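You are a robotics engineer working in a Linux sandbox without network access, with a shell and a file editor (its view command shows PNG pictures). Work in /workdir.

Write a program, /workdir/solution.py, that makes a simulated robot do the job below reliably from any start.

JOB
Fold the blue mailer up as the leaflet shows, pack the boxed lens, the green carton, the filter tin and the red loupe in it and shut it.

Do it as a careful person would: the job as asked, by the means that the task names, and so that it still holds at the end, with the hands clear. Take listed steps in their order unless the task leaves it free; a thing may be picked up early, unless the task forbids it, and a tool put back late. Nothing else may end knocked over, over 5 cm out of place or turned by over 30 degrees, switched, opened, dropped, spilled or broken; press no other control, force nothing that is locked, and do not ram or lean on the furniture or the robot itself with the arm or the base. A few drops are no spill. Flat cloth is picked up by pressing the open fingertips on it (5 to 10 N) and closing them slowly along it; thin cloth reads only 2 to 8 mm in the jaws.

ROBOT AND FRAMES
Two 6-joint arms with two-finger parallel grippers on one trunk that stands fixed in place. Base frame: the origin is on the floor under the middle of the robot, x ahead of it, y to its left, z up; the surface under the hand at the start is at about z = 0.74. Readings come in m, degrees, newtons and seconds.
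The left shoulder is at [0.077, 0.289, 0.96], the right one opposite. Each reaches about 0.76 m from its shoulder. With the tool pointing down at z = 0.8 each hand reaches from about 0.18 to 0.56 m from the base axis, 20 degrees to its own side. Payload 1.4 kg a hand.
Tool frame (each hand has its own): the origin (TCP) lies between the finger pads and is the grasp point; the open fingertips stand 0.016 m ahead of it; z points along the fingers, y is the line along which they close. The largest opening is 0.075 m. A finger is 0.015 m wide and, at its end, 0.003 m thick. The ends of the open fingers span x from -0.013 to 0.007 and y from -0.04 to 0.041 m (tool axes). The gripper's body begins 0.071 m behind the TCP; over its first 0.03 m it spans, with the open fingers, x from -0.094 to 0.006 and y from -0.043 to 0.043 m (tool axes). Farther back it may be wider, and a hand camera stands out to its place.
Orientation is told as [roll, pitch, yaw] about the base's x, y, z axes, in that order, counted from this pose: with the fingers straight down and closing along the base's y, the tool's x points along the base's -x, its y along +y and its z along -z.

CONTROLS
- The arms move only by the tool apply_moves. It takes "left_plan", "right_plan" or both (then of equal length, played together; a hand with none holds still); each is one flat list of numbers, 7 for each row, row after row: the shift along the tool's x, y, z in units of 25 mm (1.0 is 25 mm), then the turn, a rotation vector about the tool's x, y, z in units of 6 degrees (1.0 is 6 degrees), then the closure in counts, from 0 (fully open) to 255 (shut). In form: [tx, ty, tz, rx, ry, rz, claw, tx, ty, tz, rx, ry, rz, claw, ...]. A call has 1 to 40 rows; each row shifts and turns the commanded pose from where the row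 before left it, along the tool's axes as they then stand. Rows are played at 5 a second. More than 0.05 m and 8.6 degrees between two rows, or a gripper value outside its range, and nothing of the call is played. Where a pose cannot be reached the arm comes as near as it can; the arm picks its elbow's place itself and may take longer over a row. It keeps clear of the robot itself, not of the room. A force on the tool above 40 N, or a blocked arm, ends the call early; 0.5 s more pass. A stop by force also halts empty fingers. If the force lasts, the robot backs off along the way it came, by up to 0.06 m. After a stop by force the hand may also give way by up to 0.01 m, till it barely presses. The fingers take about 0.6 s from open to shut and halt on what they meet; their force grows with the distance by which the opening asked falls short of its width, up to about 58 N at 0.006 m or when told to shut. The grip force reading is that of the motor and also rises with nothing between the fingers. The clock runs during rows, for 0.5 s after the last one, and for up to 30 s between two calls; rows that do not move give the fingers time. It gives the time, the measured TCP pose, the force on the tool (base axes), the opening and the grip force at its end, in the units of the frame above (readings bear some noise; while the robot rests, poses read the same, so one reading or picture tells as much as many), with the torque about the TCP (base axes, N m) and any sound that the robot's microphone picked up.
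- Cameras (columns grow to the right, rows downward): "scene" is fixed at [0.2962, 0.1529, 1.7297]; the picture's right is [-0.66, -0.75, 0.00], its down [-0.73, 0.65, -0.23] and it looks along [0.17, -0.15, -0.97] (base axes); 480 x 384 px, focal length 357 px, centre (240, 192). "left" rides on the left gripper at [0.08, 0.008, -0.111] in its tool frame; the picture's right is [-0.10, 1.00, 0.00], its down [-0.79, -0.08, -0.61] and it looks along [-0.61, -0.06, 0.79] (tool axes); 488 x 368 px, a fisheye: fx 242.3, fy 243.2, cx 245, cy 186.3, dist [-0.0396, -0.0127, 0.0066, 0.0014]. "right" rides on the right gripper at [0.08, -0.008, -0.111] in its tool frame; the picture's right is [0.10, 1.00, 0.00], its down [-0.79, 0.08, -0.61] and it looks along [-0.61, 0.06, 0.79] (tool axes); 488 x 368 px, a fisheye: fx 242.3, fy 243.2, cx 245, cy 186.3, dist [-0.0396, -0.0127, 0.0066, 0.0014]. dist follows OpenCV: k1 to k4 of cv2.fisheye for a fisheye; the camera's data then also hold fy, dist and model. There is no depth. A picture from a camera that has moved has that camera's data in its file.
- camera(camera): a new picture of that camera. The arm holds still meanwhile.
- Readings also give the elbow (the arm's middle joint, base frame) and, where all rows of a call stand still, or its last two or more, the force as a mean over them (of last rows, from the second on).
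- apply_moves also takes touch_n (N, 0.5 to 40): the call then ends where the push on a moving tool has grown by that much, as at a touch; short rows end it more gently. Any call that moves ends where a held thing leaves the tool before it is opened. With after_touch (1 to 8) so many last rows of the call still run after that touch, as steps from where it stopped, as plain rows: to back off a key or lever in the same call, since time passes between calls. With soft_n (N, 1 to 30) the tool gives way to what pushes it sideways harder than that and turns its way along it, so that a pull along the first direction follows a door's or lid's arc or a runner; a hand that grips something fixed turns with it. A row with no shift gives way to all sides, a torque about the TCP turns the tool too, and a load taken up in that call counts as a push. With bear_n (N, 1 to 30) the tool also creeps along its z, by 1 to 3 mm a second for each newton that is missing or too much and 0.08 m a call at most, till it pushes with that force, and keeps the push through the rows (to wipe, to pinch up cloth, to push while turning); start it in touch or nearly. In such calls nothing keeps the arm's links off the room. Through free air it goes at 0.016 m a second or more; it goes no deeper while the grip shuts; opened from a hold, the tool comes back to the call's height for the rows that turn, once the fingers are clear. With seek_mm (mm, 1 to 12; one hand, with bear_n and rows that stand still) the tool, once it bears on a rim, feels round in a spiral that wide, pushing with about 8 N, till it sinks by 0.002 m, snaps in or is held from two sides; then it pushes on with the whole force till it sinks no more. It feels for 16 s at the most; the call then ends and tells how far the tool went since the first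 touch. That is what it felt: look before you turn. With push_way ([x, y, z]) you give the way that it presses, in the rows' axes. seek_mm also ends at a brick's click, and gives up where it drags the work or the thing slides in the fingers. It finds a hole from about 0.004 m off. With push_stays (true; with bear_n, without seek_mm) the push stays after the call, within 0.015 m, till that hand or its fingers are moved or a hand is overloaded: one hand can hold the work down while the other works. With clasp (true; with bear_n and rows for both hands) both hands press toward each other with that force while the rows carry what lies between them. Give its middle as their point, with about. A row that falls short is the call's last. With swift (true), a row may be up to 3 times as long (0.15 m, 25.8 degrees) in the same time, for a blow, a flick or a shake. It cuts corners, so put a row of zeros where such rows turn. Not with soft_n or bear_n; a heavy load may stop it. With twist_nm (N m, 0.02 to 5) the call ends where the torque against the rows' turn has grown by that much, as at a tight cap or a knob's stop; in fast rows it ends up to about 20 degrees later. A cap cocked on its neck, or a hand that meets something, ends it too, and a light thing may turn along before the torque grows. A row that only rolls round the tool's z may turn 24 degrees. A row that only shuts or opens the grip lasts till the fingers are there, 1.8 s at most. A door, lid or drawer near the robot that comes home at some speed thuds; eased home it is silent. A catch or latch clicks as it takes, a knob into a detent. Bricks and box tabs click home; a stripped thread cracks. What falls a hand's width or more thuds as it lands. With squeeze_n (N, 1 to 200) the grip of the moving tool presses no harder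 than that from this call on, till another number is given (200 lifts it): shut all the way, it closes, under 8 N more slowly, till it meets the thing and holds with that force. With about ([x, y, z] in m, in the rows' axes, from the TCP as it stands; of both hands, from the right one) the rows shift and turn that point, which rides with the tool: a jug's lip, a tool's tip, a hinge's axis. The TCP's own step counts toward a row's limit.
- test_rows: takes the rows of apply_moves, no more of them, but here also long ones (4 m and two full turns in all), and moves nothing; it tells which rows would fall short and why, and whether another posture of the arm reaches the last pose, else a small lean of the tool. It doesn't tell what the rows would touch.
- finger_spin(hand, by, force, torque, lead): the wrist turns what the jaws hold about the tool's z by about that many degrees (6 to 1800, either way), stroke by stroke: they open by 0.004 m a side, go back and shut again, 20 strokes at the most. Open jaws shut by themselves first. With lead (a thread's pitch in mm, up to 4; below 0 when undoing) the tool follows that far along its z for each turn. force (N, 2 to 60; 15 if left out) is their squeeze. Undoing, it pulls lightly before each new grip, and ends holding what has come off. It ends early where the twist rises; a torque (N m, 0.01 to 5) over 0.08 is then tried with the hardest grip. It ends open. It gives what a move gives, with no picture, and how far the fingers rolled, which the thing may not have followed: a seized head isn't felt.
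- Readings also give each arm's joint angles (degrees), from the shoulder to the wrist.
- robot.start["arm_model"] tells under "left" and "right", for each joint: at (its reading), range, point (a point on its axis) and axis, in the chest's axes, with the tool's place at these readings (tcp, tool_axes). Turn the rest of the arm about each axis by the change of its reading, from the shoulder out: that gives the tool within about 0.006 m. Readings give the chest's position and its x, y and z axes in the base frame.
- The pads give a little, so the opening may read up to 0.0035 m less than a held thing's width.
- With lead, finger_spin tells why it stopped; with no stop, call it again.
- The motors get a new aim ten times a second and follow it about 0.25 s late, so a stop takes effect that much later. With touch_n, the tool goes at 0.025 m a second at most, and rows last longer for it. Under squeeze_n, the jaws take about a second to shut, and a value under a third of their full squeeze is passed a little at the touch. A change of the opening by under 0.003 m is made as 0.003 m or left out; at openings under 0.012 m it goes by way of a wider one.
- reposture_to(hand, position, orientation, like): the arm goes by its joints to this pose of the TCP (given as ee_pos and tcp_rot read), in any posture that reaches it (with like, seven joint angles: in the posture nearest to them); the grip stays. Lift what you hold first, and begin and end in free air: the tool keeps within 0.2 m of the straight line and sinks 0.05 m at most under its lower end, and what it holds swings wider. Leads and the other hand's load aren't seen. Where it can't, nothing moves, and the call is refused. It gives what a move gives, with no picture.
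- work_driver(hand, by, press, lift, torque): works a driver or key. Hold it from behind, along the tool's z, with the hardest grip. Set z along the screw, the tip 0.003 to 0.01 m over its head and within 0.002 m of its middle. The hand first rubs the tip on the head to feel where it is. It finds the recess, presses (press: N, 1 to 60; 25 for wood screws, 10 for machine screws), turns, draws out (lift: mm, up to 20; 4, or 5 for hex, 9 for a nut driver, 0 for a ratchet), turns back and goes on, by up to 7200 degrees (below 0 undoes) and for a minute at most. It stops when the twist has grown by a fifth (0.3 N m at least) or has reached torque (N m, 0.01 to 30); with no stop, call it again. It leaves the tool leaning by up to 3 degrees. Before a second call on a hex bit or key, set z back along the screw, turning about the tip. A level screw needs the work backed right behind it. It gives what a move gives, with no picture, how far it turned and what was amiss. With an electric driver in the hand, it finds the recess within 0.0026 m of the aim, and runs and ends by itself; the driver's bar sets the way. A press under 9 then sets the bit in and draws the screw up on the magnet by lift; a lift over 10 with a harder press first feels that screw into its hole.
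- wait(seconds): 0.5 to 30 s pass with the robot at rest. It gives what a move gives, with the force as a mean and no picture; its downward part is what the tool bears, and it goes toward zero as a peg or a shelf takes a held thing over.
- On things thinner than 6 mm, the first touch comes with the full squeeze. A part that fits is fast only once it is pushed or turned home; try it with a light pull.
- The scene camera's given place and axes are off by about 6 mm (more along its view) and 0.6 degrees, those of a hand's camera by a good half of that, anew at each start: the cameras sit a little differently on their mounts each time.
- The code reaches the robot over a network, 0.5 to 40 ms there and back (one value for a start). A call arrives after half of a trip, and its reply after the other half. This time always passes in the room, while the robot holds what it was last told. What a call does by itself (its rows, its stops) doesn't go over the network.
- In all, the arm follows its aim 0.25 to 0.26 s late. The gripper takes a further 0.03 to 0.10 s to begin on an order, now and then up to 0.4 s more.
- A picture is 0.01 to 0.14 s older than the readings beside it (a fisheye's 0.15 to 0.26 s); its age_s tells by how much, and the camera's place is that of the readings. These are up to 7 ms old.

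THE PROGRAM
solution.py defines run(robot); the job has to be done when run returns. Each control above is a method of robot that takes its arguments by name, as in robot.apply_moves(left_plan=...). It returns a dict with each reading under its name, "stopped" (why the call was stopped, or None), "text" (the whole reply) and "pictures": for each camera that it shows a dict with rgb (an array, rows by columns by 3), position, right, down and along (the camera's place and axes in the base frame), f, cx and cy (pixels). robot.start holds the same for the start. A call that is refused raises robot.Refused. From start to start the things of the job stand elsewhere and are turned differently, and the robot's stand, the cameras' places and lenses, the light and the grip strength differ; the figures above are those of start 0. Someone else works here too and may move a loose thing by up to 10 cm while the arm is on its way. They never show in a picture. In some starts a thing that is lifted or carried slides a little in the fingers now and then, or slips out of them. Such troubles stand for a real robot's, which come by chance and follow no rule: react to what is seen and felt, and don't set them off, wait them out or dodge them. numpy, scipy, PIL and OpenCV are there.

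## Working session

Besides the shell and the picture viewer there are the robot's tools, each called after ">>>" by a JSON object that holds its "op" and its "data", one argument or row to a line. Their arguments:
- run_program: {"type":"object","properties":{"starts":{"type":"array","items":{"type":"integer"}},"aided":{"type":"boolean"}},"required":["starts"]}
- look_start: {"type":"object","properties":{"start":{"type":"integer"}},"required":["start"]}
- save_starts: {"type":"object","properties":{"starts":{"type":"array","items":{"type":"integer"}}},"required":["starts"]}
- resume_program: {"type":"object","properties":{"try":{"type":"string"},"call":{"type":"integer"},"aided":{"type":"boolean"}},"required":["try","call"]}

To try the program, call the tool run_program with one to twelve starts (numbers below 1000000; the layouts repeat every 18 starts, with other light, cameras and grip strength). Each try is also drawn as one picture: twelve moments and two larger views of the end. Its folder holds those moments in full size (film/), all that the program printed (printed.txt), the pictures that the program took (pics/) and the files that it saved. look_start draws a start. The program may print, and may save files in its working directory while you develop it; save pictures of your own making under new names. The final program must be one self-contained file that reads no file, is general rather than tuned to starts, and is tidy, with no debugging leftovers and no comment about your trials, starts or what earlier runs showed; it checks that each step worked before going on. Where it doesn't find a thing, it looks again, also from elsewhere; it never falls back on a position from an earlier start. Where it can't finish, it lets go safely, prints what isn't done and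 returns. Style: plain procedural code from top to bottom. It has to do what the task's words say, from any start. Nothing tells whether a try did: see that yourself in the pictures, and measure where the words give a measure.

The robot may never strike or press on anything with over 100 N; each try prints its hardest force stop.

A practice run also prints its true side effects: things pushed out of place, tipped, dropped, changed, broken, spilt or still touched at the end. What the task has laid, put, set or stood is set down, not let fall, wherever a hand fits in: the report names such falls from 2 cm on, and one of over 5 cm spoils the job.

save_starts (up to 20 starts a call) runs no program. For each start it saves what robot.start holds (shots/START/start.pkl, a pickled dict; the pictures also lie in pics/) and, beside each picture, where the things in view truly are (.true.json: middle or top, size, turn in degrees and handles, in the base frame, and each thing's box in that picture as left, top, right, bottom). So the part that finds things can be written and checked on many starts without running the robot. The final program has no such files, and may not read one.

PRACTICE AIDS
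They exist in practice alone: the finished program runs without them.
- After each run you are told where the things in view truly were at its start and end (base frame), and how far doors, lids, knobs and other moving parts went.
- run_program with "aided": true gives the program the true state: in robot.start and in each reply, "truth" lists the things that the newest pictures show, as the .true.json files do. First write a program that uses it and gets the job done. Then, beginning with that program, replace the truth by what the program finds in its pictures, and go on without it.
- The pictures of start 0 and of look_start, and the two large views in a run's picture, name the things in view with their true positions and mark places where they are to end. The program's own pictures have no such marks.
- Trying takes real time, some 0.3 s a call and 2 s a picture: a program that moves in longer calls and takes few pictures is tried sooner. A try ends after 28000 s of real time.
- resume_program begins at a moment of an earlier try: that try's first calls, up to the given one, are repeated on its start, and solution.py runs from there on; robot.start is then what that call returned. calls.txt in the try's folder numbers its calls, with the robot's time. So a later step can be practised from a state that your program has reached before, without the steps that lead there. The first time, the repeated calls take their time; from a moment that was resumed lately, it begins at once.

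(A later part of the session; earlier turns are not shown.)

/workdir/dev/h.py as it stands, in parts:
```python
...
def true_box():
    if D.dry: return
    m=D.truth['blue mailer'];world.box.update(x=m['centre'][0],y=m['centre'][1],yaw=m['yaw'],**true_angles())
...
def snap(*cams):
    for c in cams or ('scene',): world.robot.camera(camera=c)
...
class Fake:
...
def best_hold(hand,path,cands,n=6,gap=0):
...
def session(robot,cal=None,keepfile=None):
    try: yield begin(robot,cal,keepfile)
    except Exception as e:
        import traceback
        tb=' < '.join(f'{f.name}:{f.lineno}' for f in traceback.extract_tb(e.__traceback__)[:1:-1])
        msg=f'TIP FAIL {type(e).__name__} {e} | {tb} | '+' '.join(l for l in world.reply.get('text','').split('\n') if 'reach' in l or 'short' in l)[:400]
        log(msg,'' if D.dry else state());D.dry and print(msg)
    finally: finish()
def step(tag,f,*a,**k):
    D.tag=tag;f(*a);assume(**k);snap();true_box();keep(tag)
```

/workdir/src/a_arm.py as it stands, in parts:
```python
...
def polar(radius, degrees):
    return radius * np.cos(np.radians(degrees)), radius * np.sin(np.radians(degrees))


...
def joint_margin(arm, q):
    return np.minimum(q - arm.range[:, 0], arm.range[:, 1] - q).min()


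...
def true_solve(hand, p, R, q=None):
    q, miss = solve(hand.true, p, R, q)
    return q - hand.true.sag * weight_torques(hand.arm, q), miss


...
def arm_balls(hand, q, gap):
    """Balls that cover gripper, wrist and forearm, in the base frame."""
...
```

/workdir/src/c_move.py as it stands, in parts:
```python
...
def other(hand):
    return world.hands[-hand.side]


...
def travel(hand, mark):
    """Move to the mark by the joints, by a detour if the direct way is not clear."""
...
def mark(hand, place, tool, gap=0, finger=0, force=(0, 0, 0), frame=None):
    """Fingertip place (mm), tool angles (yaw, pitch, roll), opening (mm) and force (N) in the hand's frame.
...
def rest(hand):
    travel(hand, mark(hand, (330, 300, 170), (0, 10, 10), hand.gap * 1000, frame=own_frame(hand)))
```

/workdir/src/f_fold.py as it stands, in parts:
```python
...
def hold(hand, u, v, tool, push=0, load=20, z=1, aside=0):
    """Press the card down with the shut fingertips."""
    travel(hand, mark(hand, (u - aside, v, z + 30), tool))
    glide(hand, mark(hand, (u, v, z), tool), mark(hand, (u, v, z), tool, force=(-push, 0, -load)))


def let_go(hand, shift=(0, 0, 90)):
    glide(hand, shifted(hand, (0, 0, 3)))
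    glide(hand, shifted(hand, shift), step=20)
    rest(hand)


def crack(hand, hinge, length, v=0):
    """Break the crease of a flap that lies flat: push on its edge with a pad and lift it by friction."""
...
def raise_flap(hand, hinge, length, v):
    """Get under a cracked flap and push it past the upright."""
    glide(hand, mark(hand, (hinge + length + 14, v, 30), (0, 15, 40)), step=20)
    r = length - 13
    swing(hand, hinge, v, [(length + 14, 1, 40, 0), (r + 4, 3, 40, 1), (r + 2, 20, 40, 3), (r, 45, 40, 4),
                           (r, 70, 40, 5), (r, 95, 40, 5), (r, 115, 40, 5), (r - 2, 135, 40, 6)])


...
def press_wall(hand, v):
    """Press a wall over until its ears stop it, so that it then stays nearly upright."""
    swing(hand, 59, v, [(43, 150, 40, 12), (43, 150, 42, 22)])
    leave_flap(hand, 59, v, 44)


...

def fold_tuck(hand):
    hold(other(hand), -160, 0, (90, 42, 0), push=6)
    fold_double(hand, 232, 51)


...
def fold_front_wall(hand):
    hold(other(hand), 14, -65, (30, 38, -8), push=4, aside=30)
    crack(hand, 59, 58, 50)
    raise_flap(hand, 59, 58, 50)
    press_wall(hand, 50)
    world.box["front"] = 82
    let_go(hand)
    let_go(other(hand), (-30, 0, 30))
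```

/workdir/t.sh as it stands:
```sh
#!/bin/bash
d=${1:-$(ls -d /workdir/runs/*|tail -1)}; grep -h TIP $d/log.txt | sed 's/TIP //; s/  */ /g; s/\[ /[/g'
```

```bash
cd /workdir; cat src/c_move.py; cat dev/h.py
```

```text
# ---------------------------------------------------------------- moving

FRICTION_BAND = np.array([0.25, 0.75, 0.55, 0.45, 0.45, 0.35])   # degrees that a joint trails its command
PLAY = np.array([0, 0, 0, 0.6, 0.6, 0.6])                        # degrees per N m that the readings miss
GIVE = np.degrees(1 / np.array([75, 75, 75, 11, 11, 10])) + PLAY  # degrees per N m in all
MOST_LEAD = 0.108                                                # a command farther ahead counts as blocked
TIP = np.array([0.004, 0, 0.0135])                               # the shut fingertips in the tool frame
OPEN = 75


def read_pose(hand):
    turn = Rotation.from_euler("xyz", world.reply[hand.name + "_tcp_rot"], degrees=True)
    return np.array(world.reply[hand.name + "_ee_pos"]), turn.as_matrix() @ DOWN


def read_joints(hand):
    return solve(hand.arm, *read_pose(hand), np.array(world.reply[hand.name + "_joint angles"])[JOINTS])[0]


def read_gap(hand):
    return world.reply[hand.name + "_gripper_width"] * 1000


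def tip_torques(hand, q, force):
    _, R, J, _ = chain(hand.arm, q)
    return J.T @ np.r_[force, np.cross(R @ TIP, force)]


def measured_pose(hand):
    q = read_joints(hand)
    return true_pose(hand, q + PLAY * tip_torques(hand, q, np.array(world.reply[hand.name + "_force"])))


def take_over(hand):
    """Go on from where the readings say that the hand is."""
    hand.sent, hand.q = read_pose(hand), read_joints(hand)
    hand.aim, hand.force, hand.trail = true_pose(hand, hand.q), np.zeros(3), np.zeros(6)


def make_hand(name, side):
    arm = read_arm(world.robot.start, name)
    hand = SimpleNamespace(name=name, side=side, arm=arm, true=bent_arm(arm, np.zeros(60)))
    hand.gap = read_gap(hand) / 1000
    take_over(hand)
    return hand


def other(hand):
    return world.hands[-hand.side]


def lead(hand, q, force):
    """How far the joint commands have to lie ahead for the fingertips to press with this force."""
    ahead = GIVE * tip_torques(hand, q, force)
    return ahead * MOST_LEAD / max(np.linalg.norm(chain(hand.arm, q)[2][:3] @ np.radians(ahead)), MOST_LEAD)


def send(hand, path, **options):
    """Play a path of true TCP poses, each with an opening and the force that the tips are to press with."""
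    rows, sent = [], []
    for p, R, gap, force in path:
        q, miss = true_solve(hand, p, R, hand.q)
        if miss > 0.004:
            break
        hand.trail = np.clip(hand.trail + (q - hand.q) / 0.15, -1, 1)
        hand.q, hand.aim, hand.gap, hand.force = q, (p, R), gap, force
        q = q + lead(hand, q, force) + FRICTION_BAND * hand.trail
        first, last = hand.sent, chain(hand.arm, np.clip(q, *(hand.arm.range + [0.5, -0.5]).T))[:2]
        count = steps(first, last, 0.045, 8)
        for k in range(1, count + 1):
            (p0, R0), hand.sent = hand.sent, between(first, last, k / count)
            rows.append([*(R0.T @ (hand.sent[0] - p0) / 0.025), *(np.degrees(rotvec(R0.T @ hand.sent[1])) / 6),
                         np.clip(255 * (1 - gap * 1000 / OPEN), 0, 255)])
    for k in range(0, len(rows), 40):
        plan = [float(value) for row in rows[k:k + 40] for value in row]
        world.reply = world.robot.apply_moves(**{hand.name + "_plan": plan}, **options)
        if world.reply["stopped"] or "out of reach" in world.reply["text"]:
            take_over(hand)
            raise Trouble(f"the {hand.name} arm was stopped: {world.reply['stopped'] or 'out of reach'}")
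    if miss > 0.004:
        raise Trouble(f"a pose is out of the {hand.name} arm's reach")


def glide(hand, *marks, step=6, **options):
    """Move in straight lines through the marks, by this many mm a row."""
    path, last = [], (*hand.aim, hand.gap, hand.force)
    for mark in marks:
        count = max(steps(last, mark, step / 1000, 5), int(np.linalg.norm(mark[3] - last[3]) / 3) + 1)
        for share in np.arange(1, count + 1) / count:
            path.append((*between(last, mark, share), *(a + (b - a) * share for a, b in zip(last[2:], mark[2:]))))
        last = mark
    send(hand, path, **options)


def obstacles(hand):
    """What the hand has to keep clear of: the other arm, and points on the card."""
    partner = other(hand)
    return arm_balls(partner, partner.q, partner.gap), cKDTree(card_points(world.box)) if world.box else None


def clearance(hand, q, gap, around):
    """The least distance of the arm from the other arm, the trunk, the table, the leaflet and the card."""
    balls = arm_balls(hand, q, gap)
    gaps = [ball_gap(balls, around[0]) - 0.01, trunk_gap(balls), (balls[:, 2] - balls[:, 3]).min() - TABLE - 0.03,
            world.far + 0.03 - (balls[:, 0] + balls[:, 3] - 0.25 * (balls[:, 2] - TABLE)).max()]
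    if around[1]:
        gaps.append((around[1].query(balls[:, :3])[0] - balls[:, 3]).min())
    return min(gaps)


def joint_line(a, b):
    return np.linspace(a, b, int(np.abs((b - a) / [3, 3, 3, 5, 5, 7]).max()) + 2)[1:]


def travel(hand, mark):
    """Move to the mark by the joints, by a detour if the direct way is not clear."""
    goal, miss = true_solve(hand, *mark[:2])
    if miss > 0.002:
        raise Trouble(f"a pose is out of the {hand.name} arm's reach")
    around, gap = obstacles(hand), max(hand.gap, mark[2])
    ends = [(q, clearance(hand, q, gap, around) - 0.003) for q in (hand.q, goal)]
    detours = np.random.default_rng(0).normal(size=(400, 6)) * np.linspace(0, 32, 400)[:, None]
    for k, detour in enumerate(detours):
        via = np.clip(hand.q + (goal - hand.q) * (0.5, 0.2, 0.8)[k % 3] + detour, *(hand.arm.range + [5, -5]).T)
        path = np.vstack([joint_line(hand.q, via), joint_line(via, goal)])
        if all(clearance(hand, q, gap, around) > min(0.025, *(room + np.abs(q - end).max() / 1500 for end, room in ends))
               for q in path):
            return send(hand, [(*true_pose(hand, q), *mark[2:]) for q in path[:-1]] + [mark])
    raise Trouble(f"no clear way for the {hand.name} arm")


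def tool_axes(yaw, pitch, roll):
    return rot(Z, yaw) @ rot(Y, roll) @ rot(X, pitch) @ np.array([[0, -1, 0], [-1, 0, 0], [0, 0, -1]])


def own_frame(hand, x=0.0, y=0.0, heading=0.0):
    """A hand's frame on the table: u to its own side, v away from the robot, z up."""
    return np.array([x, y, TABLE]), rot(Z, heading) @ np.c_[hand.side * Y, X, Z]


def box_frame(hand):
    """The hand's frame in the middle of the mailer's base, along its edges."""
    return own_frame(hand, world.box["x"], world.box["y"], wrap(world.box["yaw"], 90))


def mark(hand, place, tool, gap=0, finger=0, force=(0, 0, 0), frame=None):
    """Fingertip place (mm), tool angles (yaw, pitch, roll), opening (mm) and force (N) in the hand's frame.

    At no yaw the fingers' fins point along v and they close along u. Pitch leans the hand toward the robot,
    roll to its own side. The place is that of the outer fingertip (finger 1), the inner one (-1) or their middle.
    """
    origin, axes = frame or box_frame(hand)
    R = tool_axes(*tool)
    p = np.array(place) / 1000 - R @ (TIP - Y * finger * gap / 2000)
    return origin + axes @ p, axes @ R @ np.diag([1, -hand.side, 1]), gap / 1000, axes @ np.array(force, float)


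def fingertip(hand, finger=0, frame=None):
    """Where the fingertip is, in mm in the hand's frame."""
    origin, axes = frame or box_frame(hand)
    p, R = measured_pose(hand)
    return axes.T @ (p + R @ (TIP + Y * hand.side * finger * read_gap(hand) / 2000) - origin) * 1000


def shifted(hand, shift=(0, 0, 0), gap=None):
    """The hand's present aim, shifted by these mm in its frame and with no force."""
    gap = hand.gap if gap is None else gap / 1000
    return hand.aim[0] + box_frame(hand)[1] @ shift / 1000, hand.aim[1], gap, np.zeros(3)


def rest(hand):
    travel(hand, mark(hand, (330, 300, 170), (0, 10, 10), hand.gap * 1000, frame=own_frame(hand)))


# dev harness: exec()s the parts of src/ into this namespace
import glob,pickle,json,sys,os,copy
sys.path.insert(0,'/workdir/dev')
for _f in sorted(glob.glob('/workdir/src/[a-y]_*.py')): exec(compile(open(_f).read(),_f,'exec'))
import model as _m
np.set_printoptions(suppress=True,linewidth=200,precision=3)
D=SimpleNamespace(dry=False,n=0,truth={},pics=[],sounds=[],warn={},tag='')
def log(*a):
    if D.dry: return
    with open('log.txt','a') as f: print(*a,file=f)
class Spy:
    def __init__(s,r):
        s.r=r;s.start=r.start;s.Refused=getattr(r,'Refused',KeyError);s.eat(r.start)
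    def eat(s,r):
        for t in r.get('truth',[]): D.truth[t['name'].replace('blue mailer ','')]=t
        for k in ('sound','sounds','heard'):
            if r.get(k): D.sounds.append(str(r[k]))
        D.sounds+=[l for l in r.get('text','').split('\n') if 'click' in l or 'thud' in l]
    def __getattr__(s,n):
        def f(**k):
            r=getattr(s.r,n)(**k);D.n+=1;s.eat(r)
            if n=='camera' and not D.dry: D.pics.append(dict(n=D.n,tag=D.tag,cam=k['camera'],pic=r['pictures'][k['camera']],truth=r.get('truth'),reply={a:b for a,b in world.reply.items() if a!='pictures'},box=dict(world.box)))
            return r
        return f
def true_angles(): return {n:D.truth[w]['now'] for n,w in _m.TRUE.items() if w in D.truth}
def true_box():
    if D.dry: return
    m=D.truth['blue mailer'];world.box.update(x=m['centre'][0],y=m['centre'][1],yaw=m['yaw'],**true_angles())
def state():
    m=D.truth['blue mailer'];a=true_angles();old=getattr(D,'shown',{});a.update(X=m['centre'][0]*1000,Y=m['centre'][1]*1000,yaw=m['yaw'],tilt=m['tilt'])
    ch={k:v for k,v in a.items() if abs(v-old.get(k,0))>=1.5};D.shown={**old,**ch}
    return ' '.join(f'{k}={v:.0f}' for k,v in ch.items())
def note(hand,t='',finger=0):
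    if D.dry: return
    F=box_frame(hand)[1].T@world.reply[hand.name+'_force']
    log('TIP',D.n,hand.name[0],t,np.round(fingertip(hand,finger)).astype(int),'F',np.round(F).astype(int),'g%.0f'%read_gap(hand),state(),*set(D.sounds));D.sounds=[]
def snap(*cams):
    for c in cams or ('scene',): world.robot.camera(camera=c)
def keep(name):
    if D.dry: return
    log('TIP == keep',name,'call',D.n,state())
    pickle.dump(dict(w={k:v for k,v in vars(world).items() if k not in('robot','reply')},n=D.n,truth=D.truth),open(f'keep_{name}.pkl','wb'))
def old_cal(hand,B):
    hand.true=SimpleNamespace(at=B['at']-B['off'],range=B['rng'],points=B['pt'],axes=B['ax'],tcp=B['tcp'],R=B['R'],sag=B['sag'],mount_turn=B['mR'],mount_shift=B['mt']);take_over(hand)
def begin(robot,cal=None,keepfile=None):
    world.robot=Spy(robot);world.reply=robot.start;world.box={};world.far=0.6
    if keepfile:
        k=pickle.load(open(glob.glob(f'/workdir/runs/{keepfile[0]}*/keep_{keepfile[1]}.pkl')[0],'rb'));vars(world).update(k['w']);D.n=k['n'];D.truth={**k['truth'],**D.truth}
        if D.dry: D.truth=k['truth'];robot.sync()
        else: world.reply=world.robot.wait(seconds=0.5)
    else:
        world.hands={1:make_hand('left',1),-1:make_hand('right',-1)}
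        if cal:
            B=pickle.load(open(f'/workdir/dev/{cal}.pkl','rb'))
            for h in world.hands.values(): old_cal(h,B[h.name])
    dry,D.dry=D.dry,False;true_box();D.dry=dry
    return world.hands[1],world.hands[-1]
def finish():
    if not D.dry: pickle.dump(D.pics,open('pics.pkl','wb'))
    for k,v in D.warn.items(): print('  near',k,v)
def panel_points():
    if not hasattr(D,'pp'):
        D.pp={}
        for n,v in _m.PAN.items():
            P=np.array(v[3],np.float32);g=np.mgrid[P[:,0].min():P[:,0].max()+1:6,P[:,1].min():P[:,1].max()+1:6].reshape(2,-1).T
            e=np.vstack([np.linspace(a,b,int(np.linalg.norm(a-b)/4)+2) for a,b in zip(P,np.roll(P,1,0))])
            g=np.vstack([e]+[p for p in g if cv2.pointPolygonTest(P,tuple(map(float,p)),False)>0]);D.pp[n]=np.c_[g/1000,np.zeros(len(g))]
    F=_m.frames(world.box);R=rot(Z,world.box['yaw']);t=np.array([world.box['x'],world.box['y'],.7415])
    return {n:(P@F[n][0].T+F[n][1])@R.T+t for n,P in D.pp.items()}
_send=send
def send(hand,path,**k):
    if D.dry:
        from scipy.spatial import cKDTree
        o=other(hand);O=arm_balls(o,o.q,o.gap);q=hand.q;PP=panel_points();names=sum([[n]*len(P) for n,P in PP.items()],[]);T=cKDTree(np.vstack(list(PP.values())))
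        for p,R,gap,F in path:
            q,e=true_solve(hand,p,R,q);B=arm_balls(hand,q,gap);C=B[np.r_[2:11,13:len(B)]];d,i=T.query(C[:,:3]);d-=C[:,3]
            at=np.round(box_frame(hand)[1].T@(p+R@TIP-box_frame(hand)[0])*1000).astype(int)
            for key,v,lim in [('other',ball_gap(B,O)*1e3,20),('trunk',min(trunk_gap(B),trunk_gap(arm_balls(hand,q+lead(hand,q,F),gap)))*1e3,12),('cmdother',ball_gap(arm_balls(hand,q+lead(hand,q,F),gap),arm_balls(o,o.q+lead(o,o.q,o.force),o.gap))*1e3,10),('joint',joint_margin(hand.arm,q),4),('miss',-e*1e3,-1),('table',(C[:,2]-C[:,3]).min()*1e3-740,3),(names[i[d.argmin()]],d.min()*1e3,4)]:
                kk=(D.tag,hand.name[0],key)
                if v<lim and v<D.warn.get(kk,(1e9,))[0]: D.warn[kk]=(round(v),at)
    return _send(hand,path,**k)
class Fake:
    def __init__(s,n):
        s.start=pickle.load(open(f'/workdir/shots/{n}/start.pkl','rb'));s.r=dict(s.start,text='',stopped=None);D.dry=True
        s.start['truth']=json.load(open(f'/workdir/shots/{n}/pics/000_scene.true.json'))['things']
    def sync(s):
        for h in world.hands.values():
            p,R=chain(h.arm,h.q)[:2]
            s.r.update({h.name+'_ee_pos':p,h.name+'_tcp_rot':Rotation.from_matrix(R@DOWN).as_euler('xyz',degrees=True),h.name+'_gripper_width':max(h.gap,0.002),h.name+'_joint angles':np.insert(h.q,2,0)})
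        world.reply=s.r
    def apply_moves(s,**k): s.sync();return s.r
    def camera(s,camera): return dict(s.r,pictures={camera:None})
    def wait(s,seconds): return s.r
def assume(**k):
    if D.dry: world.box.update(k)
def record(f):
    """run f in a dry run; returns the balls of every row"""
    global send
    out=[];s0=send
    def s1(hand,path,**k):
        q=hand.q
        for p,R,gap,F in path: q=true_solve(hand,p,R,q)[0];out.append(arm_balls(hand,q,gap))
        return _send(hand,path,**k)
    send=s1
    try: f()
    finally: send=s0
    return out
def best_hold(hand,path,cands,n=6,gap=0):
    from scipy.spatial import cKDTree
    P=np.vstack(path[::2]);res=[];PP=np.vstack(list(panel_points().values()));T=cKDTree(PP[PP[:,2]>.748])
    for place,tool in cands:
        m=mark(hand,place,tool,gap);q,e=true_solve(hand,*m[:2])
        if e>1e-3: continue
        B=arm_balls(hand,q,gap/1000);g=[ball_gap(B,P)*1e3-10,(T.query(B[:,:3])[0]-B[:,3]).min()*1e3+5,min(trunk_gap(B),trunk_gap(arm_balls(hand,q+lead(hand,q,-20*Z),gap/1000)))*1e3+3,joint_margin(hand.arm,q)*2,((B[:,2]-B[:,3])[np.r_[2:11,13:len(B)]].min()-.74)*1e3+20]
        res.append((round(min(g)),place,tool,np.round(g)))
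    for r in sorted(res,key=lambda r:-r[0])[:n]: print(*r)
from contextlib import contextmanager
@contextmanager
def session(robot,cal=None,keepfile=None):
    try: yield begin(robot,cal,keepfile)
    except Exception as e:
        import traceback
        tb=' < '.join(f'{f.name}:{f.lineno}' for f in traceback.extract_tb(e.__traceback__)[:1:-1])
        msg=f'TIP FAIL {type(e).__name__} {e} | {tb} | '+' '.join(l for l in world.reply.get('text','').split('\n') if 'reach' in l or 'short' in l)[:400]
        log(msg,'' if D.dry else state());D.dry and print(msg)
    finally: finish()
def step(tag,f,*a,**k):
    D.tag=tag;f(*a);assume(**k);snap();true_box();keep(tag)
```

```bash
cd /workdir; cat src/a_arm.py; cat src/b_blank.py
```

```text
import itertools
from functools import lru_cache
from types import SimpleNamespace

import cv2
import numpy as np
from scipy.ndimage import map_coordinates
from scipy.optimize import least_squares
from scipy.spatial import cKDTree
from scipy.spatial.transform import Rotation

TABLE = 0.74
X, Y, Z = np.eye(3)
DOWN = np.diag([-1.0, 1.0, -1.0])
JOINTS = [0, 1, 3, 4, 5, 6]
world = SimpleNamespace()


class Trouble(Exception):
    """A step did not go as planned."""


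# ---------------------------------------------------------------- geometry

def rot(axis, degrees):
    x, y, z = axis
    c, s = np.cos(np.radians(degrees)), np.sin(np.radians(degrees))
    k = 1 - c
    return np.array([[c + x * x * k, x * y * k - z * s, x * z * k + y * s],
                     [y * x * k + z * s, c + y * y * k, y * z * k - x * s],
                     [z * x * k - y * s, z * y * k + x * s, c + z * z * k]])


def rotvec(R):
    return Rotation.from_matrix(R).as_rotvec()


def from_rotvec(v):
    return Rotation.from_rotvec(v).as_matrix()


def polar(radius, degrees):
    return radius * np.cos(np.radians(degrees)), radius * np.sin(np.radians(degrees))


def wrap(degrees, period=360):
    return (degrees + period / 2) % period - period / 2


def between(a, b, share):
    """The pose that lies this share of the way from pose a to pose b."""
    return a[0] + (b[0] - a[0]) * share, a[1] @ from_rotvec(rotvec(a[1].T @ b[1]) * share)


def steps(a, b, length, degrees):
    """How many steps of this length and turn lead from pose a to pose b."""
    turn = np.degrees(np.linalg.norm(rotvec(a[1].T @ b[1])))
    return int(np.ceil(max(np.linalg.norm(b[0] - a[0]) / length, turn / degrees, 1)))


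# ---------------------------------------------------------------- arm model

def read_arm(start, name):
    model, chest = start["arm_model"][name], np.array(start["chest position"])
    axes = np.array(model["axis"])[JOINTS]
    return SimpleNamespace(
        at=np.array(model["at"])[JOINTS], range=np.array(model["range"])[JOINTS],
        points=np.array(model["point"])[JOINTS] + chest, axes=axes / np.linalg.norm(axes, axis=1)[:, None],
        tcp=np.array(model["tcp"]) + chest, R=Rotation.from_matrix(np.array(model["tool_axes"]).T).as_matrix())


def chain(arm, q):
    """TCP position and axes, Jacobian and joint places at these joint angles."""
    R, t, points, axes = np.eye(3), np.zeros(3), [], []
    for point, axis, angle in zip(arm.points, arm.axes, q - arm.at):
        points.append(R @ point + t)
        axes.append(R @ axis)
        r = rot(axis, angle)
        t, R = t + R @ (point - r @ point), R @ r
    p, points, axes = R @ arm.tcp + t, np.array(points), np.array(axes)
    return p, R @ arm.R, np.vstack([np.cross(axes, p - points).T, axes.T]), points


def solve(arm, p, R, q=None):
    """Joint angles for a TCP pose, and by how much they miss it."""
    if q is None:
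        wrist, elbow = p - 0.19 * R[:, 2] - arm.points[0], arm.points[3] - arm.points[0]
        swing = np.degrees(np.arctan2(wrist[1], wrist[0]) - np.arctan2(elbow[1], elbow[0]))
        q = np.array([arm.at[0] + swing * arm.axes[0][2], 45, 90, 40, 90, 0])
        x = chain(arm, q)[1].T @ R[:, 0]
        q[5] = np.clip(np.degrees(np.arctan2(x[1], x[0])) * np.sign(arm.axes[5] @ arm.R[:, 2]), -117, 117)
    for _ in range(40):
        p0, R0, J, _ = chain(arm, q)
        error = np.r_[p - p0, 0.2 * rotvec(R @ R0.T)]
        if np.linalg.norm(error) < 2e-5:
            break
        J[3:] *= 0.2
        change = np.degrees(np.linalg.solve(J.T @ J + 1e-5 * np.eye(6), J.T @ error))
        q = np.clip(q + change * min(1, 25 / np.abs(change).max()), *arm.range.T)
    return q, np.linalg.norm(error)


def joint_margin(arm, q):
    return np.minimum(q - arm.range[:, 0], arm.range[:, 1] - q).min()


def weight_torques(arm, q):
    p, R, J, joints = chain(arm, q)
    centres = (joints[1:3].mean(0), joints[2:4].mean(0), joints[4], p - R @ [0.04, 0, 0.11])
    torques = np.zeros(6)
    for centre, mass, n in zip(centres, (1.0, 0.9, 0.4, 0.75), (2, 3, 4, 6)):
        lever = centre - joints[:n]
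        torques[:n] -= 9.81 * mass * (lever[:, 1] * J[3, :n] - lever[:, 0] * J[4, :n])
    return torques


# Spread of the terms of bent_arm: joint offsets, axis turns, link shifts, sag, camera mount, tool mount.
BEND_SPREAD = np.repeat([2, 0.5, 0.25, 3, 1, 0.1, 0.15, 0.5, 0.4, 3, 0.3, 1], [6, 3, 15, 3, 15, 1, 2, 3, 3, 3, 3, 3])


def bent_arm(arm, terms):
    """The arm as it truly is, given its deviations from the nominal model (degrees and mm)."""
    turns = from_rotvec(np.cumsum(np.radians(terms[6:24].reshape(6, 3)), 0))
    links = np.diff(np.vstack([arm.points, arm.tcp]), axis=0)
    shifts = np.vstack([terms[24:42].reshape(6, 3), arm.R @ terms[57:60]]) / 1000
    places = np.cumsum(np.vstack([arm.points[0], np.einsum("nij,nj->ni", turns, links)]) + shifts, 0)
    return SimpleNamespace(
        at=arm.at - terms[:6], range=arm.range, points=places[:6], axes=np.einsum("nij,nj->ni", turns, arm.axes),
        tcp=places[6], R=turns[5] @ arm.R @ from_rotvec(np.radians(terms[54:57])),
        sag=terms[42:48] + [0, 0.06, 0.06, 0.7, 0.7, 0.7],
        mount_turn=from_rotvec(np.radians(terms[48:51])), mount_shift=terms[51:54] / 1000)


def true_pose(hand, q):
    return chain(hand.true, q + hand.true.sag * weight_torques(hand.arm, q))[:2]


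def true_solve(hand, p, R, q=None):
    q, miss = solve(hand.true, p, R, q)
    return q - hand.true.sag * weight_torques(hand.arm, q), miss


def beads(a, b, radius, count):
    return [[*point, radius] for point in np.linspace(a, b, count)]


@lru_cache
def hand_balls(gap):
    """Balls (x, y, z, radius) that cover the gripper, in the tool frame."""
    balls = []
    for side in (-1, 1):
        y = side * (gap * 500 + np.array([2, 4, 6, 5, 9, 7, 12, 9]))
        balls += [[3, y[0], 10, 4], [-1, y[1], 0, 7], [-5, y[2], -15, 10], [-20, y[3], -17, 8]]
        balls += beads([-6, y[4], -33], [-40, y[5], -35], 11, 3) + beads([-7, y[6], -52], [-68, y[7], -54], 13, 4)
    for y in (-31, 0, 31):
        balls += beads([-7, y, -78], [-81, y, -78], 15, 4)
    balls += beads([-44, 0, -110], [-44, 0, -165], 33, 3) + beads([0, 0, -135], [62, 0, -122], 11, 4)
    return np.array(balls + [[88, 0, -119, 22]]) / 1000


def arm_balls(hand, q, gap):
    """Balls that cover gripper, wrist and forearm, in the base frame."""
    p, R, _, joints = chain(hand.true, q)
    balls = hand_balls(gap)
    wrist = p + R @ [-0.044, 0, -0.166]
    arm = beads(joints[2], joints[3], 0.042, 7) + beads(joints[3], wrist, 0.042, 3)
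    arm += beads(joints[4], joints[4] + 0.9 * (joints[4] - wrist), 0.042, 2)
    return np.vstack([np.c_[balls[:, :3] @ R.T + p, balls[:, 3]], arm])


def ball_gap(a, b):
    return (np.linalg.norm(a[:, None, :3] - b[None, :, :3], axis=2) - a[:, None, 3] - b[None, :, 3]).min()


def trunk_gap(balls):
    outside = np.maximum(np.maximum([-0.2, -0.42, 0.5] - balls[:, :3], balls[:, :3] - [0.155, 0.42, 0.87]), 0)
    return (np.linalg.norm(outside, axis=1) - balls[:, 3]).min()


# ---------------------------------------------------------------- the mailer

def arc(x, y, radius, first, last, count):
    return [np.add((x, y), polar(radius, angle)) for angle in np.linspace(first, last, count)]


def make_panels():
    """Each panel of the flat blank: its parent, a point and the axis of its crease, its outline (mm).

    The origin is the middle of the base, y points to the lid and x to the right.
    """
    panels = {
        "base": (None, (0, 0), X, [(-93, -59), (93, -59), (93, 59), (-93, 59)]),
        "front": ("base", (0, -59), -X, [(-90, -117), *arc(0, -117, 10.5, 180, 0, 7), (90, -117), (90, -59), (-90, -59)]),
        "back": ("base", (0, 59), X, [(-90, 59), (90, 59), (90, 117), (-90, 117)]),
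        "lid": ("back", (0, 117), X, [(-83, 117), (83, 117), (83, 232), (-83, 232)]),
        "tuck": ("lid", (0, 232), X, [(-78, 232), (78, 232), *arc(58, 263, 20, 0, 90, 5), *arc(-58, 263, 20, 90, 180, 5)]),
    }
    for sign, side in ((1, "R"), (-1, "L")):
        for name, parent, x, outline in (
                ("fear", "front", 90, [(90, -116), (121, -113), (145, -99), (145, -62), (90, -61)]),
                ("bear", "back", 90, [(90, 61), (145, 62), (145, 99), (121, 113), (90, 116)]),
                ("outer", "base", 93, [(93, -59.5), (151.5, -59.5), (151.5, 59.5), (93, 59.5)]),
                ("top", "outer" + side, 151.5, [(151.5, -57), (158, -57), (158, 57), (151.5, 57)]),
                ("inner", "top" + side, 158, [(158, -56), (215, -54), (215, 54), (158, 56)]),
                ("wing", "lid", 82, [(82, 120), (95, 123), (110, 134), (122, 150), (131, 167), (131, 209), (82, 225)])):
            panels[name + side] = (parent, (sign * x, 0), -sign * Y, [(sign * a, b) for a, b in outline][::sign])
    return {name: SimpleNamespace(parent=parent, pivot=np.array([*pivot, 0]) / 1000, axis=axis,
                                  outline=np.c_[np.array(outline, float), np.zeros(len(outline))] / 1000)
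            for name, (parent, pivot, axis, outline) in panels.items()}


PANELS = make_panels()


def panel_poses(box):
    """Axes and origin of each panel in the base frame, for a mailer at this place and with these fold angles."""
    poses = {}
    for name, panel in PANELS.items():
        if panel.parent is None:
            poses[name] = rot(Z, box["yaw"]), np.array([box["x"], box["y"], TABLE + 0.0015])
        else:
            (R, t), fold = poses[panel.parent], rot(panel.axis, box.get(name, 0))
            poses[name] = R @ fold, t + R @ (panel.pivot - fold @ panel.pivot)
    return poses


def card_points(box):
    """Points all over the card."""
    points = []
    for name, (R, t) in panel_poses(box).items():
        outline = PANELS[name].outline
        rim = np.vstack(np.linspace(outline, np.roll(outline, 1, 0), 18))
        points += [(rim * share + outline.mean(0) * (1 - share)) @ R.T + t for share in (1, 0.75, 0.5, 0.25)]
    return np.vstack(points)
```

```bash
cd /workdir; python3 - <<'E'
s=open('src/f_fold.py').read()
s=s.replace('''    hold(other(hand), 14, -65, (30, 38, -8), push=4, aside=30)
    crack(hand, 59, 58, 50)
    raise_flap(hand, 59, 58, 50)
    press_wall(hand, 50)''','''    hold(other(hand), 16, -78, (62, 22, -20), push=4, aside=20)
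    crack(hand, 59, 58, 60)
    raise_flap(hand, 59, 58, 60)
    press_wall(hand, 60)''')
open('src/f_fold.py','w').write(s)
E
cat dev/s_folds.py
cat > solution.py <<'E'
exec(open('/workdir/dev/h.py').read())
def run(robot):
  with session(robot,keepfile=('037','back')) as (L,R):
    step('front',fold_front_wall,R)
if __name__=='__main__': run(Fake(4))
E
cd /tmp && python3 /workdir/solution.py
```

```text
exec(open('/workdir/dev/h.py').read())
def run(robot):
  L,R=begin(robot,'B4')
  try:
    rest(L);rest(R);snap();true_box()
    D.tag='tuck';fold_tuck(L);assume(tuck=100);snap();true_box();keep('tuck')
    D.tag='back';fold_back_wall(L);assume(back=82,bearL=-10,bearR=-10);snap();true_box();keep('back')
    D.tag='front';fold_front_wall(R);snap();true_box();keep('front')
  finally: finish()
if __name__=='__main__': run(Fake(4))
  near ('front', 'l', 'trunk') (6, array([ 16, -78,   1]))
```

>>> {"op": "resume_program", "data": {
  "try": "037_start4",
  "call": 41,
  "aided": true
}}

```text
start 4: the program ran to its end; ended at 178 s after 21 calls; force stops 0; side effects: none; picture: runs/040_start4/film.png
truly, at the start (base frame, m): blue mailer middle [0.368, 0.029, 0.741], turned -2.0 degrees; boxed lens middle [0.557, 0.261, 0.753], turned -4.0 degrees; blue mailer inside top [0.368, 0.033, 0.743], turned -2.0 degrees; green carton middle [0.381, 0.359, 0.751], turned -169.0 degrees; filter tin middle [0.271, -0.317, 0.75], turned -48.0 degrees; red loupe middle [0.526, -0.381, 0.754], turned -46.0 degrees; blue mailer lid middle [0.374, 0.204, 0.741], turned to -0.0 degrees (shut 90.0, open 0.0); blue mailer back wall middle [0.371, 0.117, 0.741], turned to -0.0 degrees (shut 90.0, open 0.0); blue mailer left lid wing middle [0.271, 0.209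, 0.741], turned to 0.0 degrees (shut 90.0, open 0.0); blue mailer front wall middle [0.364, -0.058, 0.741], turned to 0.0 degrees (shut 90.0, open 0.0); blue mailer left back ear middle [0.255, 0.12, 0.741], turned to 0.0 degrees (shut 90.0, open 0.0); blue mailer tuck flap middle [0.377, 0.286, 0.741], turned to -0.0 degrees (shut 90.0, open 0.0); blue mailer right lid wing middle [0.478, 0.201, 0.741], turned to 0.0 degrees (shut 90.0, open 0.0); blue mailer right back ear middle [0.487, 0.111, 0.741], turned to 0.0 degrees (shut 90.0, open 0.0); blue mailer right front ear middle [0.48, -0.062, 0.741], turned to -0.0 degrees (shut 90.0, open 0.0); blue mailer left front ear middle [0.248, -0.053, 0.741], turned to -0.0 degrees (shut 90.0, open 0.0)
truly, at the end (base frame, m): blue mailer middle [0.386, 0.037, 0.741], turned 19.0 degrees; boxed lens middle [0.557, 0.261, 0.753], turned -4.0 degrees; blue mailer inside top [0.384, 0.041, 0.743], turned 19.0 degrees; green carton middle [0.381, 0.36, 0.751], turned -169.0 degrees; filter tin middle [0.271, -0.317, 0.75], turned -48.0 degrees; red loupe middle [0.526, -0.381, 0.754], turned -46.0 degrees; blue mailer lid middle [0.36, 0.109, 0.856], turned to 0.3 degrees (shut 90.0, open 0.0); blue mailer tuck flap middle [0.366, 0.093, 0.918], turned to 85.5 degrees (shut 90.0, open 0.0); blue mailer right lid wing middle [0.458, 0.143, 0.857], turned to 0.1 degrees (shut 90.0, open 0.0); blue mailer left lid wing middle [0.263, 0.074, 0.857], turned to 0.7 degrees (shut 90.0, open 0.0); blue mailer back wall middle [0.365, 0.097, 0.77], turned to 81.2 degrees (shut 90.0, open 0.0); blue mailer right back ear middle [0.473, 0.138, 0.768], turned to -7.9 degrees (shut 90.0, open 0.0); blue mailer left front ear middle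 [0.305, -0.082, 0.749], turned to 0.1 degrees (shut 90.0, open 0.0); blue mailer left back ear middle [0.254, 0.061, 0.768], turned to -7.9 degrees (shut 90.0, open 0.0); blue mailer front wall middle [0.414, -0.045, 0.749], turned to 16.1 degrees (shut 90.0, open 0.0); blue mailer left inner wall middle [0.21, -0.025, 0.742], turned to -0.0 degrees (shut 90.0, open 0.0)
truly, parts that move: blue mailer lid turns from 90 (shut) to 0 (open) degrees: -0 at the start, -0 to 0.3 on the way, 0.3 at the end; blue mailer back wall turns from 90 (shut) to 0 (open) degrees: -0 at the start, -0 to 83 on the way, 81.2 at the end; blue mailer left lid wing turns from 90 (shut) to 0 (open) degrees: 0 at the start, 0 to 0.7 on the way, 0.7 at the end; blue mailer front wall turns from 90 (shut) to 0 (open) degrees: 0 at the start, 0 to 16.3 on the way, 16.1 at the end; blue mailer left back ear turns from 90 (shut) to 0 (open) degrees: 0 at the start, -7.9 to 0 on the way, -7.9 at the end; blue mailer tuck flap turns from 90 (shut) to 0 (open) degrees: -0 at the start, -0 to 85.5 on the way, 85.5 at the end; blue mailer right lid wing turns from 90 (shut) to 0 (open) degrees: 0 at the start, 0 to 0.1 on the way, 0.1 at the end; blue mailer right back ear turns from 90 (shut) to 0 (open) degrees: 0 at the start, -7.9 to 0 on the way, -7.9 at the end
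```

```bash
cd /workdir; ./t.sh
```

```text
48 r crack [30 65 52] F [0 0 -1] g57 front=16 back=80 tuck=86 bearR=-8 bearL=-8 X=373 Y=52 yaw=14
52 r (43, 135) [27 45 20] F [1 -1 0] g0 
53 r (43, 150) [22 38 2] F [7 1 16] g0 
54 r (54, 60) [86 57 46] F [0 1 0] g0 
== keep front call 62 back=81 X=386 Y=37 yaw=19
```

View /workdir/runs/040_start4/film.png

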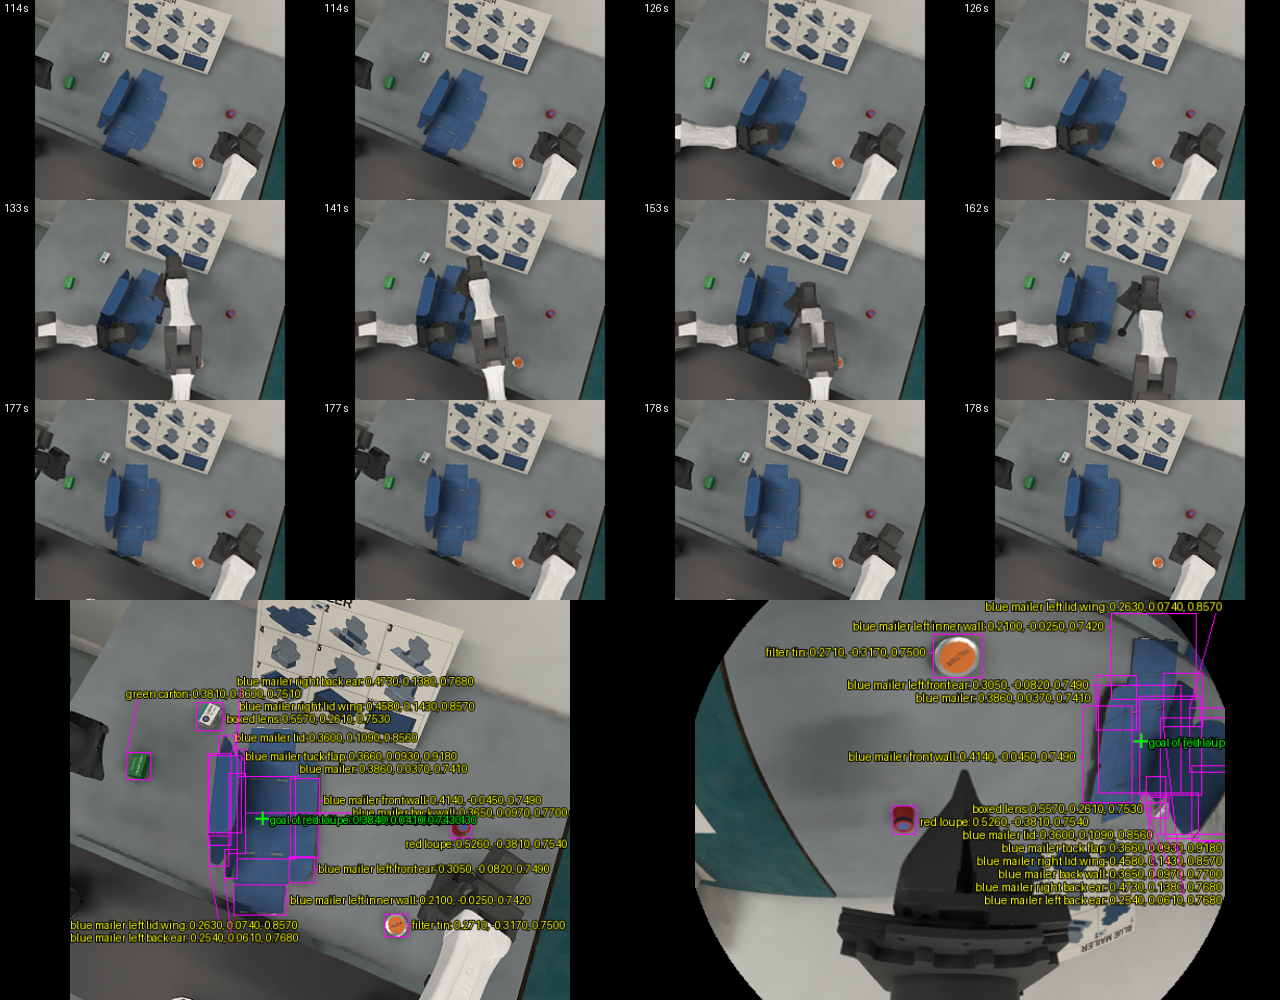

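```bash
cd /workdir
cat > /tmp/o1.py <<'E'
exec(open('/workdir/dev/h.py').read())
with session(Fake(4),keepfile=('037','back')) as (L,R):
  for yaw,x in ((-2,.367),(-12,.39)):
    world.box.update(yaw=yaw,x=x,y=-0.01)
    for v in (-20,10,30):
      for tool in ((0,15,40),(45,35,20),(90,42,0)):
        P=[]
        for r,a in ((47,20),(45,45),(45,70),(45,95),(45,115),(43,135),(43,150)):
            c,s=polar(r,a);m=mark(R,(59+c,v,s),tool);q,e=true_solve(R,*m[:2]);P+=[arm_balls(R,q,0)]*2
        print(yaw,x,'v',v,tool,round(e*1e3),joint_margin(R.arm,q).round(),end=' | ')
        world.box['front']=100
        best_hold(L,P,[((u,vv,1),(y,p,r)) for u in (0,16,30) for vv in (v-70,v-50) if vv>=-92 for y in (0,30,60,90) for p in (10,25,40) for r in (-40,-20,0)],n=1)
E
cd /tmp; time python3 o1.py
```

```text
-2 0.367 v -20 (0, 15, 40) 0 38.0 | 4 (30, -70, 1) (60, 25, -20) [ 9.  6.  4. 91. 39.]
-2 0.367 v -20 (45, 35, 20) 0 43.0 | 2 (30, -90, 1) (90, 10, -20) [ 8.  2. 10. 99. 39.]
-2 0.367 v -20 (90, 42, 0) 0 46.0 | 2 (0, -90, 1) (90, 10, -20) [  2.   2.   9. 113.  39.]
-2 0.367 v 10 (0, 15, 40) 0 45.0 | 3 (0, -60, 1) (60, 40, -20) [ 3.  6.  6. 75. 38.]
-2 0.367 v 10 (45, 35, 20) 0 50.0 | 6 (0, -60, 1) (60, 40, -20) [24.  6.  6. 75. 38.]
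-2 0.367 v 10 (90, 42, 0) 0 51.0 | 6 (0, -60, 1) (60, 40, -20) [11.  6.  6. 75. 38.]
-2 0.367 v 30 (0, 15, 40) 0 50.0 | 1 (30, -20, 1) (30, 25, -20) [  1.   5.  16. 131.  40.]
-2 0.367 v 30 (45, 35, 20) 0 54.0 | 2 (30, -20, 1) (60, 25, -40) [ 11.   2.  12. 101.  33.]
-2 0.367 v 30 (90, 42, 0) 0 50.0 | 2 (30, -20, 1) (60, 25, -40) [  9.   2.  12. 101.  33.]
-12 0.39 v -20 (0, 15, 40) 0 38.0 | 6 (30, -70, 1) (60, 25, -20) [ 9.  6. 43. 89. 40.]
-12 0.39 v -20 (45, 35, 20) 0 44.0 | 8 (0, -90, 1) (60, 40, -20) [24. 15.  8. 63. 38.]
-12 0.39 v -20 (90, 42, 0) 0 46.0 | 8 (0, -90, 1) (60, 40, -20) [11. 15.  8. 63. 38.]
-12 0.39 v 10 (0, 15, 40) 0 44.0 | 11 (30, -60, 1) (30, 25, -20) [ 11.  17.  13. 115.  40.]
-12 0.39 v 10 (45, 35, 20) 0 50.0 | 9 (30, -40, 1) (60, 25, -40) [10.  9. 13. 87. 34.]
-12 0.39 v 10 (90, 42, 0) 0 52.0 | 9 (30, -40, 1) (60, 25, -40) [ 9.  9. 13. 87. 34.]
-12 0.39 v 30 (0, 15, 40) 0 48.0 | 11 (30, -40, 1) (30, 25, -20) [ 11.  15.  31. 123.  40.]
-12 0.39 v 30 (45, 35, 20) 0 54.0 | 12 (16, -40, 1) (30, 40, -20) [20. 16. 12. 93. 39.]
-12 0.39 v 30 (90, 42, 0) 0 55.0 | 9 (30, -40, 1) (60, 25, -40) [28.  9. 13. 87. 34.]
real	0m13.592s
user	0m12.515s
sys	0m1.100s
```

```bash
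cd /workdir; python3 - <<'E'
s=open('src/f_fold.py').read()
s=s.replace('''    hold(other(hand), 16, -78, (62, 22, -20), push=4, aside=20)
    crack(hand, 59, 58, 60)
    raise_flap(hand, 59, 58, 60)
    press_wall(hand, 60)''','''    hold(other(hand), 30, -30, (35, 25, -20), push=4, aside=20)
    crack(hand, 59, 58, -22)
    raise_flap(hand, 59, 58, 40)
    press_wall(hand, 40)''')
open('src/f_fold.py','w').write(s)
E
cd /tmp && python3 /workdir/solution.py
```

```text
  near ('front', 'l', 'wingL') (3, array([ 16, -30,  22]))
  near ('front', 'l', 'tuck') (1, array([ 30, -30,   2]))
  near ('front', 'r', 'other') (-7, array([ 67, -22,  51]))
  near ('front', 'r', 'cmdother') (-25, array([ 86, -22,  18]))
```

```bash
cd /workdir; for v in 10 25 40; do sed -i "s/crack(hand, 59, 58, .*)/crack(hand, 59, 58, $v)/" src/f_fold.py; echo v $v; (cd /tmp && python3 /workdir/solution.py); done
```

```text
v 10
  near ('front', 'l', 'wingL') (3, array([ 16, -30,  22]))
  near ('front', 'l', 'tuck') (1, array([ 30, -30,   2]))
  near ('front', 'r', 'other') (-10, array([67, 10, 51]))
  near ('front', 'r', 'cmdother') (-41, array([72, 10, 46]))
v 25
  near ('front', 'l', 'wingL') (3, array([ 16, -30,  22]))
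  near ('front', 'l', 'tuck') (1, array([ 30, -30,   2]))
  near ('front', 'r', 'other') (-15, array([67, 25, 51]))
  near ('front', 'r', 'cmdother') (-43, array([67, 25, 51]))
v 40
  near ('front', 'l', 'wingL') (3, array([ 16, -30,  22]))
  near ('front', 'l', 'tuck') (1, array([ 30, -30,   2]))
  near ('front', 'r', 'other') (-16, array([67, 40, 51]))
  near ('front', 'r', 'cmdother') (-38, array([67, 40, 51]))
```

```bash
cd /workdir; python3 - <<'E'
s=open('src/f_fold.py').read()
s=s.replace('''    crack(hand, 59, 58, 40)
''','')
s=s.replace('''def fold_tuck(hand):''','''def start_front_wall(hand):
    hold(other(hand), 0, 0, (0, 10, 45), push=4)
    crack(hand, 59, 58)
    world.box["front"] = 25
    rest(hand)
    let_go(other(hand), (0, 0, 40))


def fold_tuck(hand):''')
s=s.replace('''    raise_flap(hand, 59, 58, 40)
    press''','''    travel(hand, mark(hand, (131, 40, 60), (0, 15, 40)))
    raise_flap(hand, 59, 58, 40)
    press''')
open('src/f_fold.py','w').write(s)
E
cat > solution.py <<'E'
exec(open('/workdir/dev/h.py').read())
def run(robot):
  with session(robot,cal='B4') as (L,R):
    rest(L);rest(R);snap();true_box()
    step('crack',start_front_wall,R)
    step('tuck',fold_tuck,L,tuck=94)
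    step('back',fold_back_wall,L,back=82,bearL=-8,bearR=-8,tuck=86)
    step('front',fold_front_wall,R)
if __name__=='__main__': run(Fake(4))
E
cd /tmp && python3 /workdir/solution.py
```

```text
  near ('tuck', 'l', 'cmdother') (0, array([236,   0,  45]))
  near ('tuck', 'l', 'other') (15, array([236,   0,  45]))
  near ('back', 'r', 'front') (-3, array([80,  0, 14]))
  near ('back', 'l', 'tuck') (-4, array([216,   0,  26]))
  near ('back', 'r', 'tuck') (-6, array([44,  0,  4]))
  near ('front', 'l', 'wingL') (3, array([ 16, -30,  22]))
  near ('front', 'r', 'front') (2, array([108,  40,   4]))
  near ('front', 'r', 'cmdother') (6, array([40, 40, 42]))
  near ('front', 'r', 'other') (17, array([22, 40, 23]))
```

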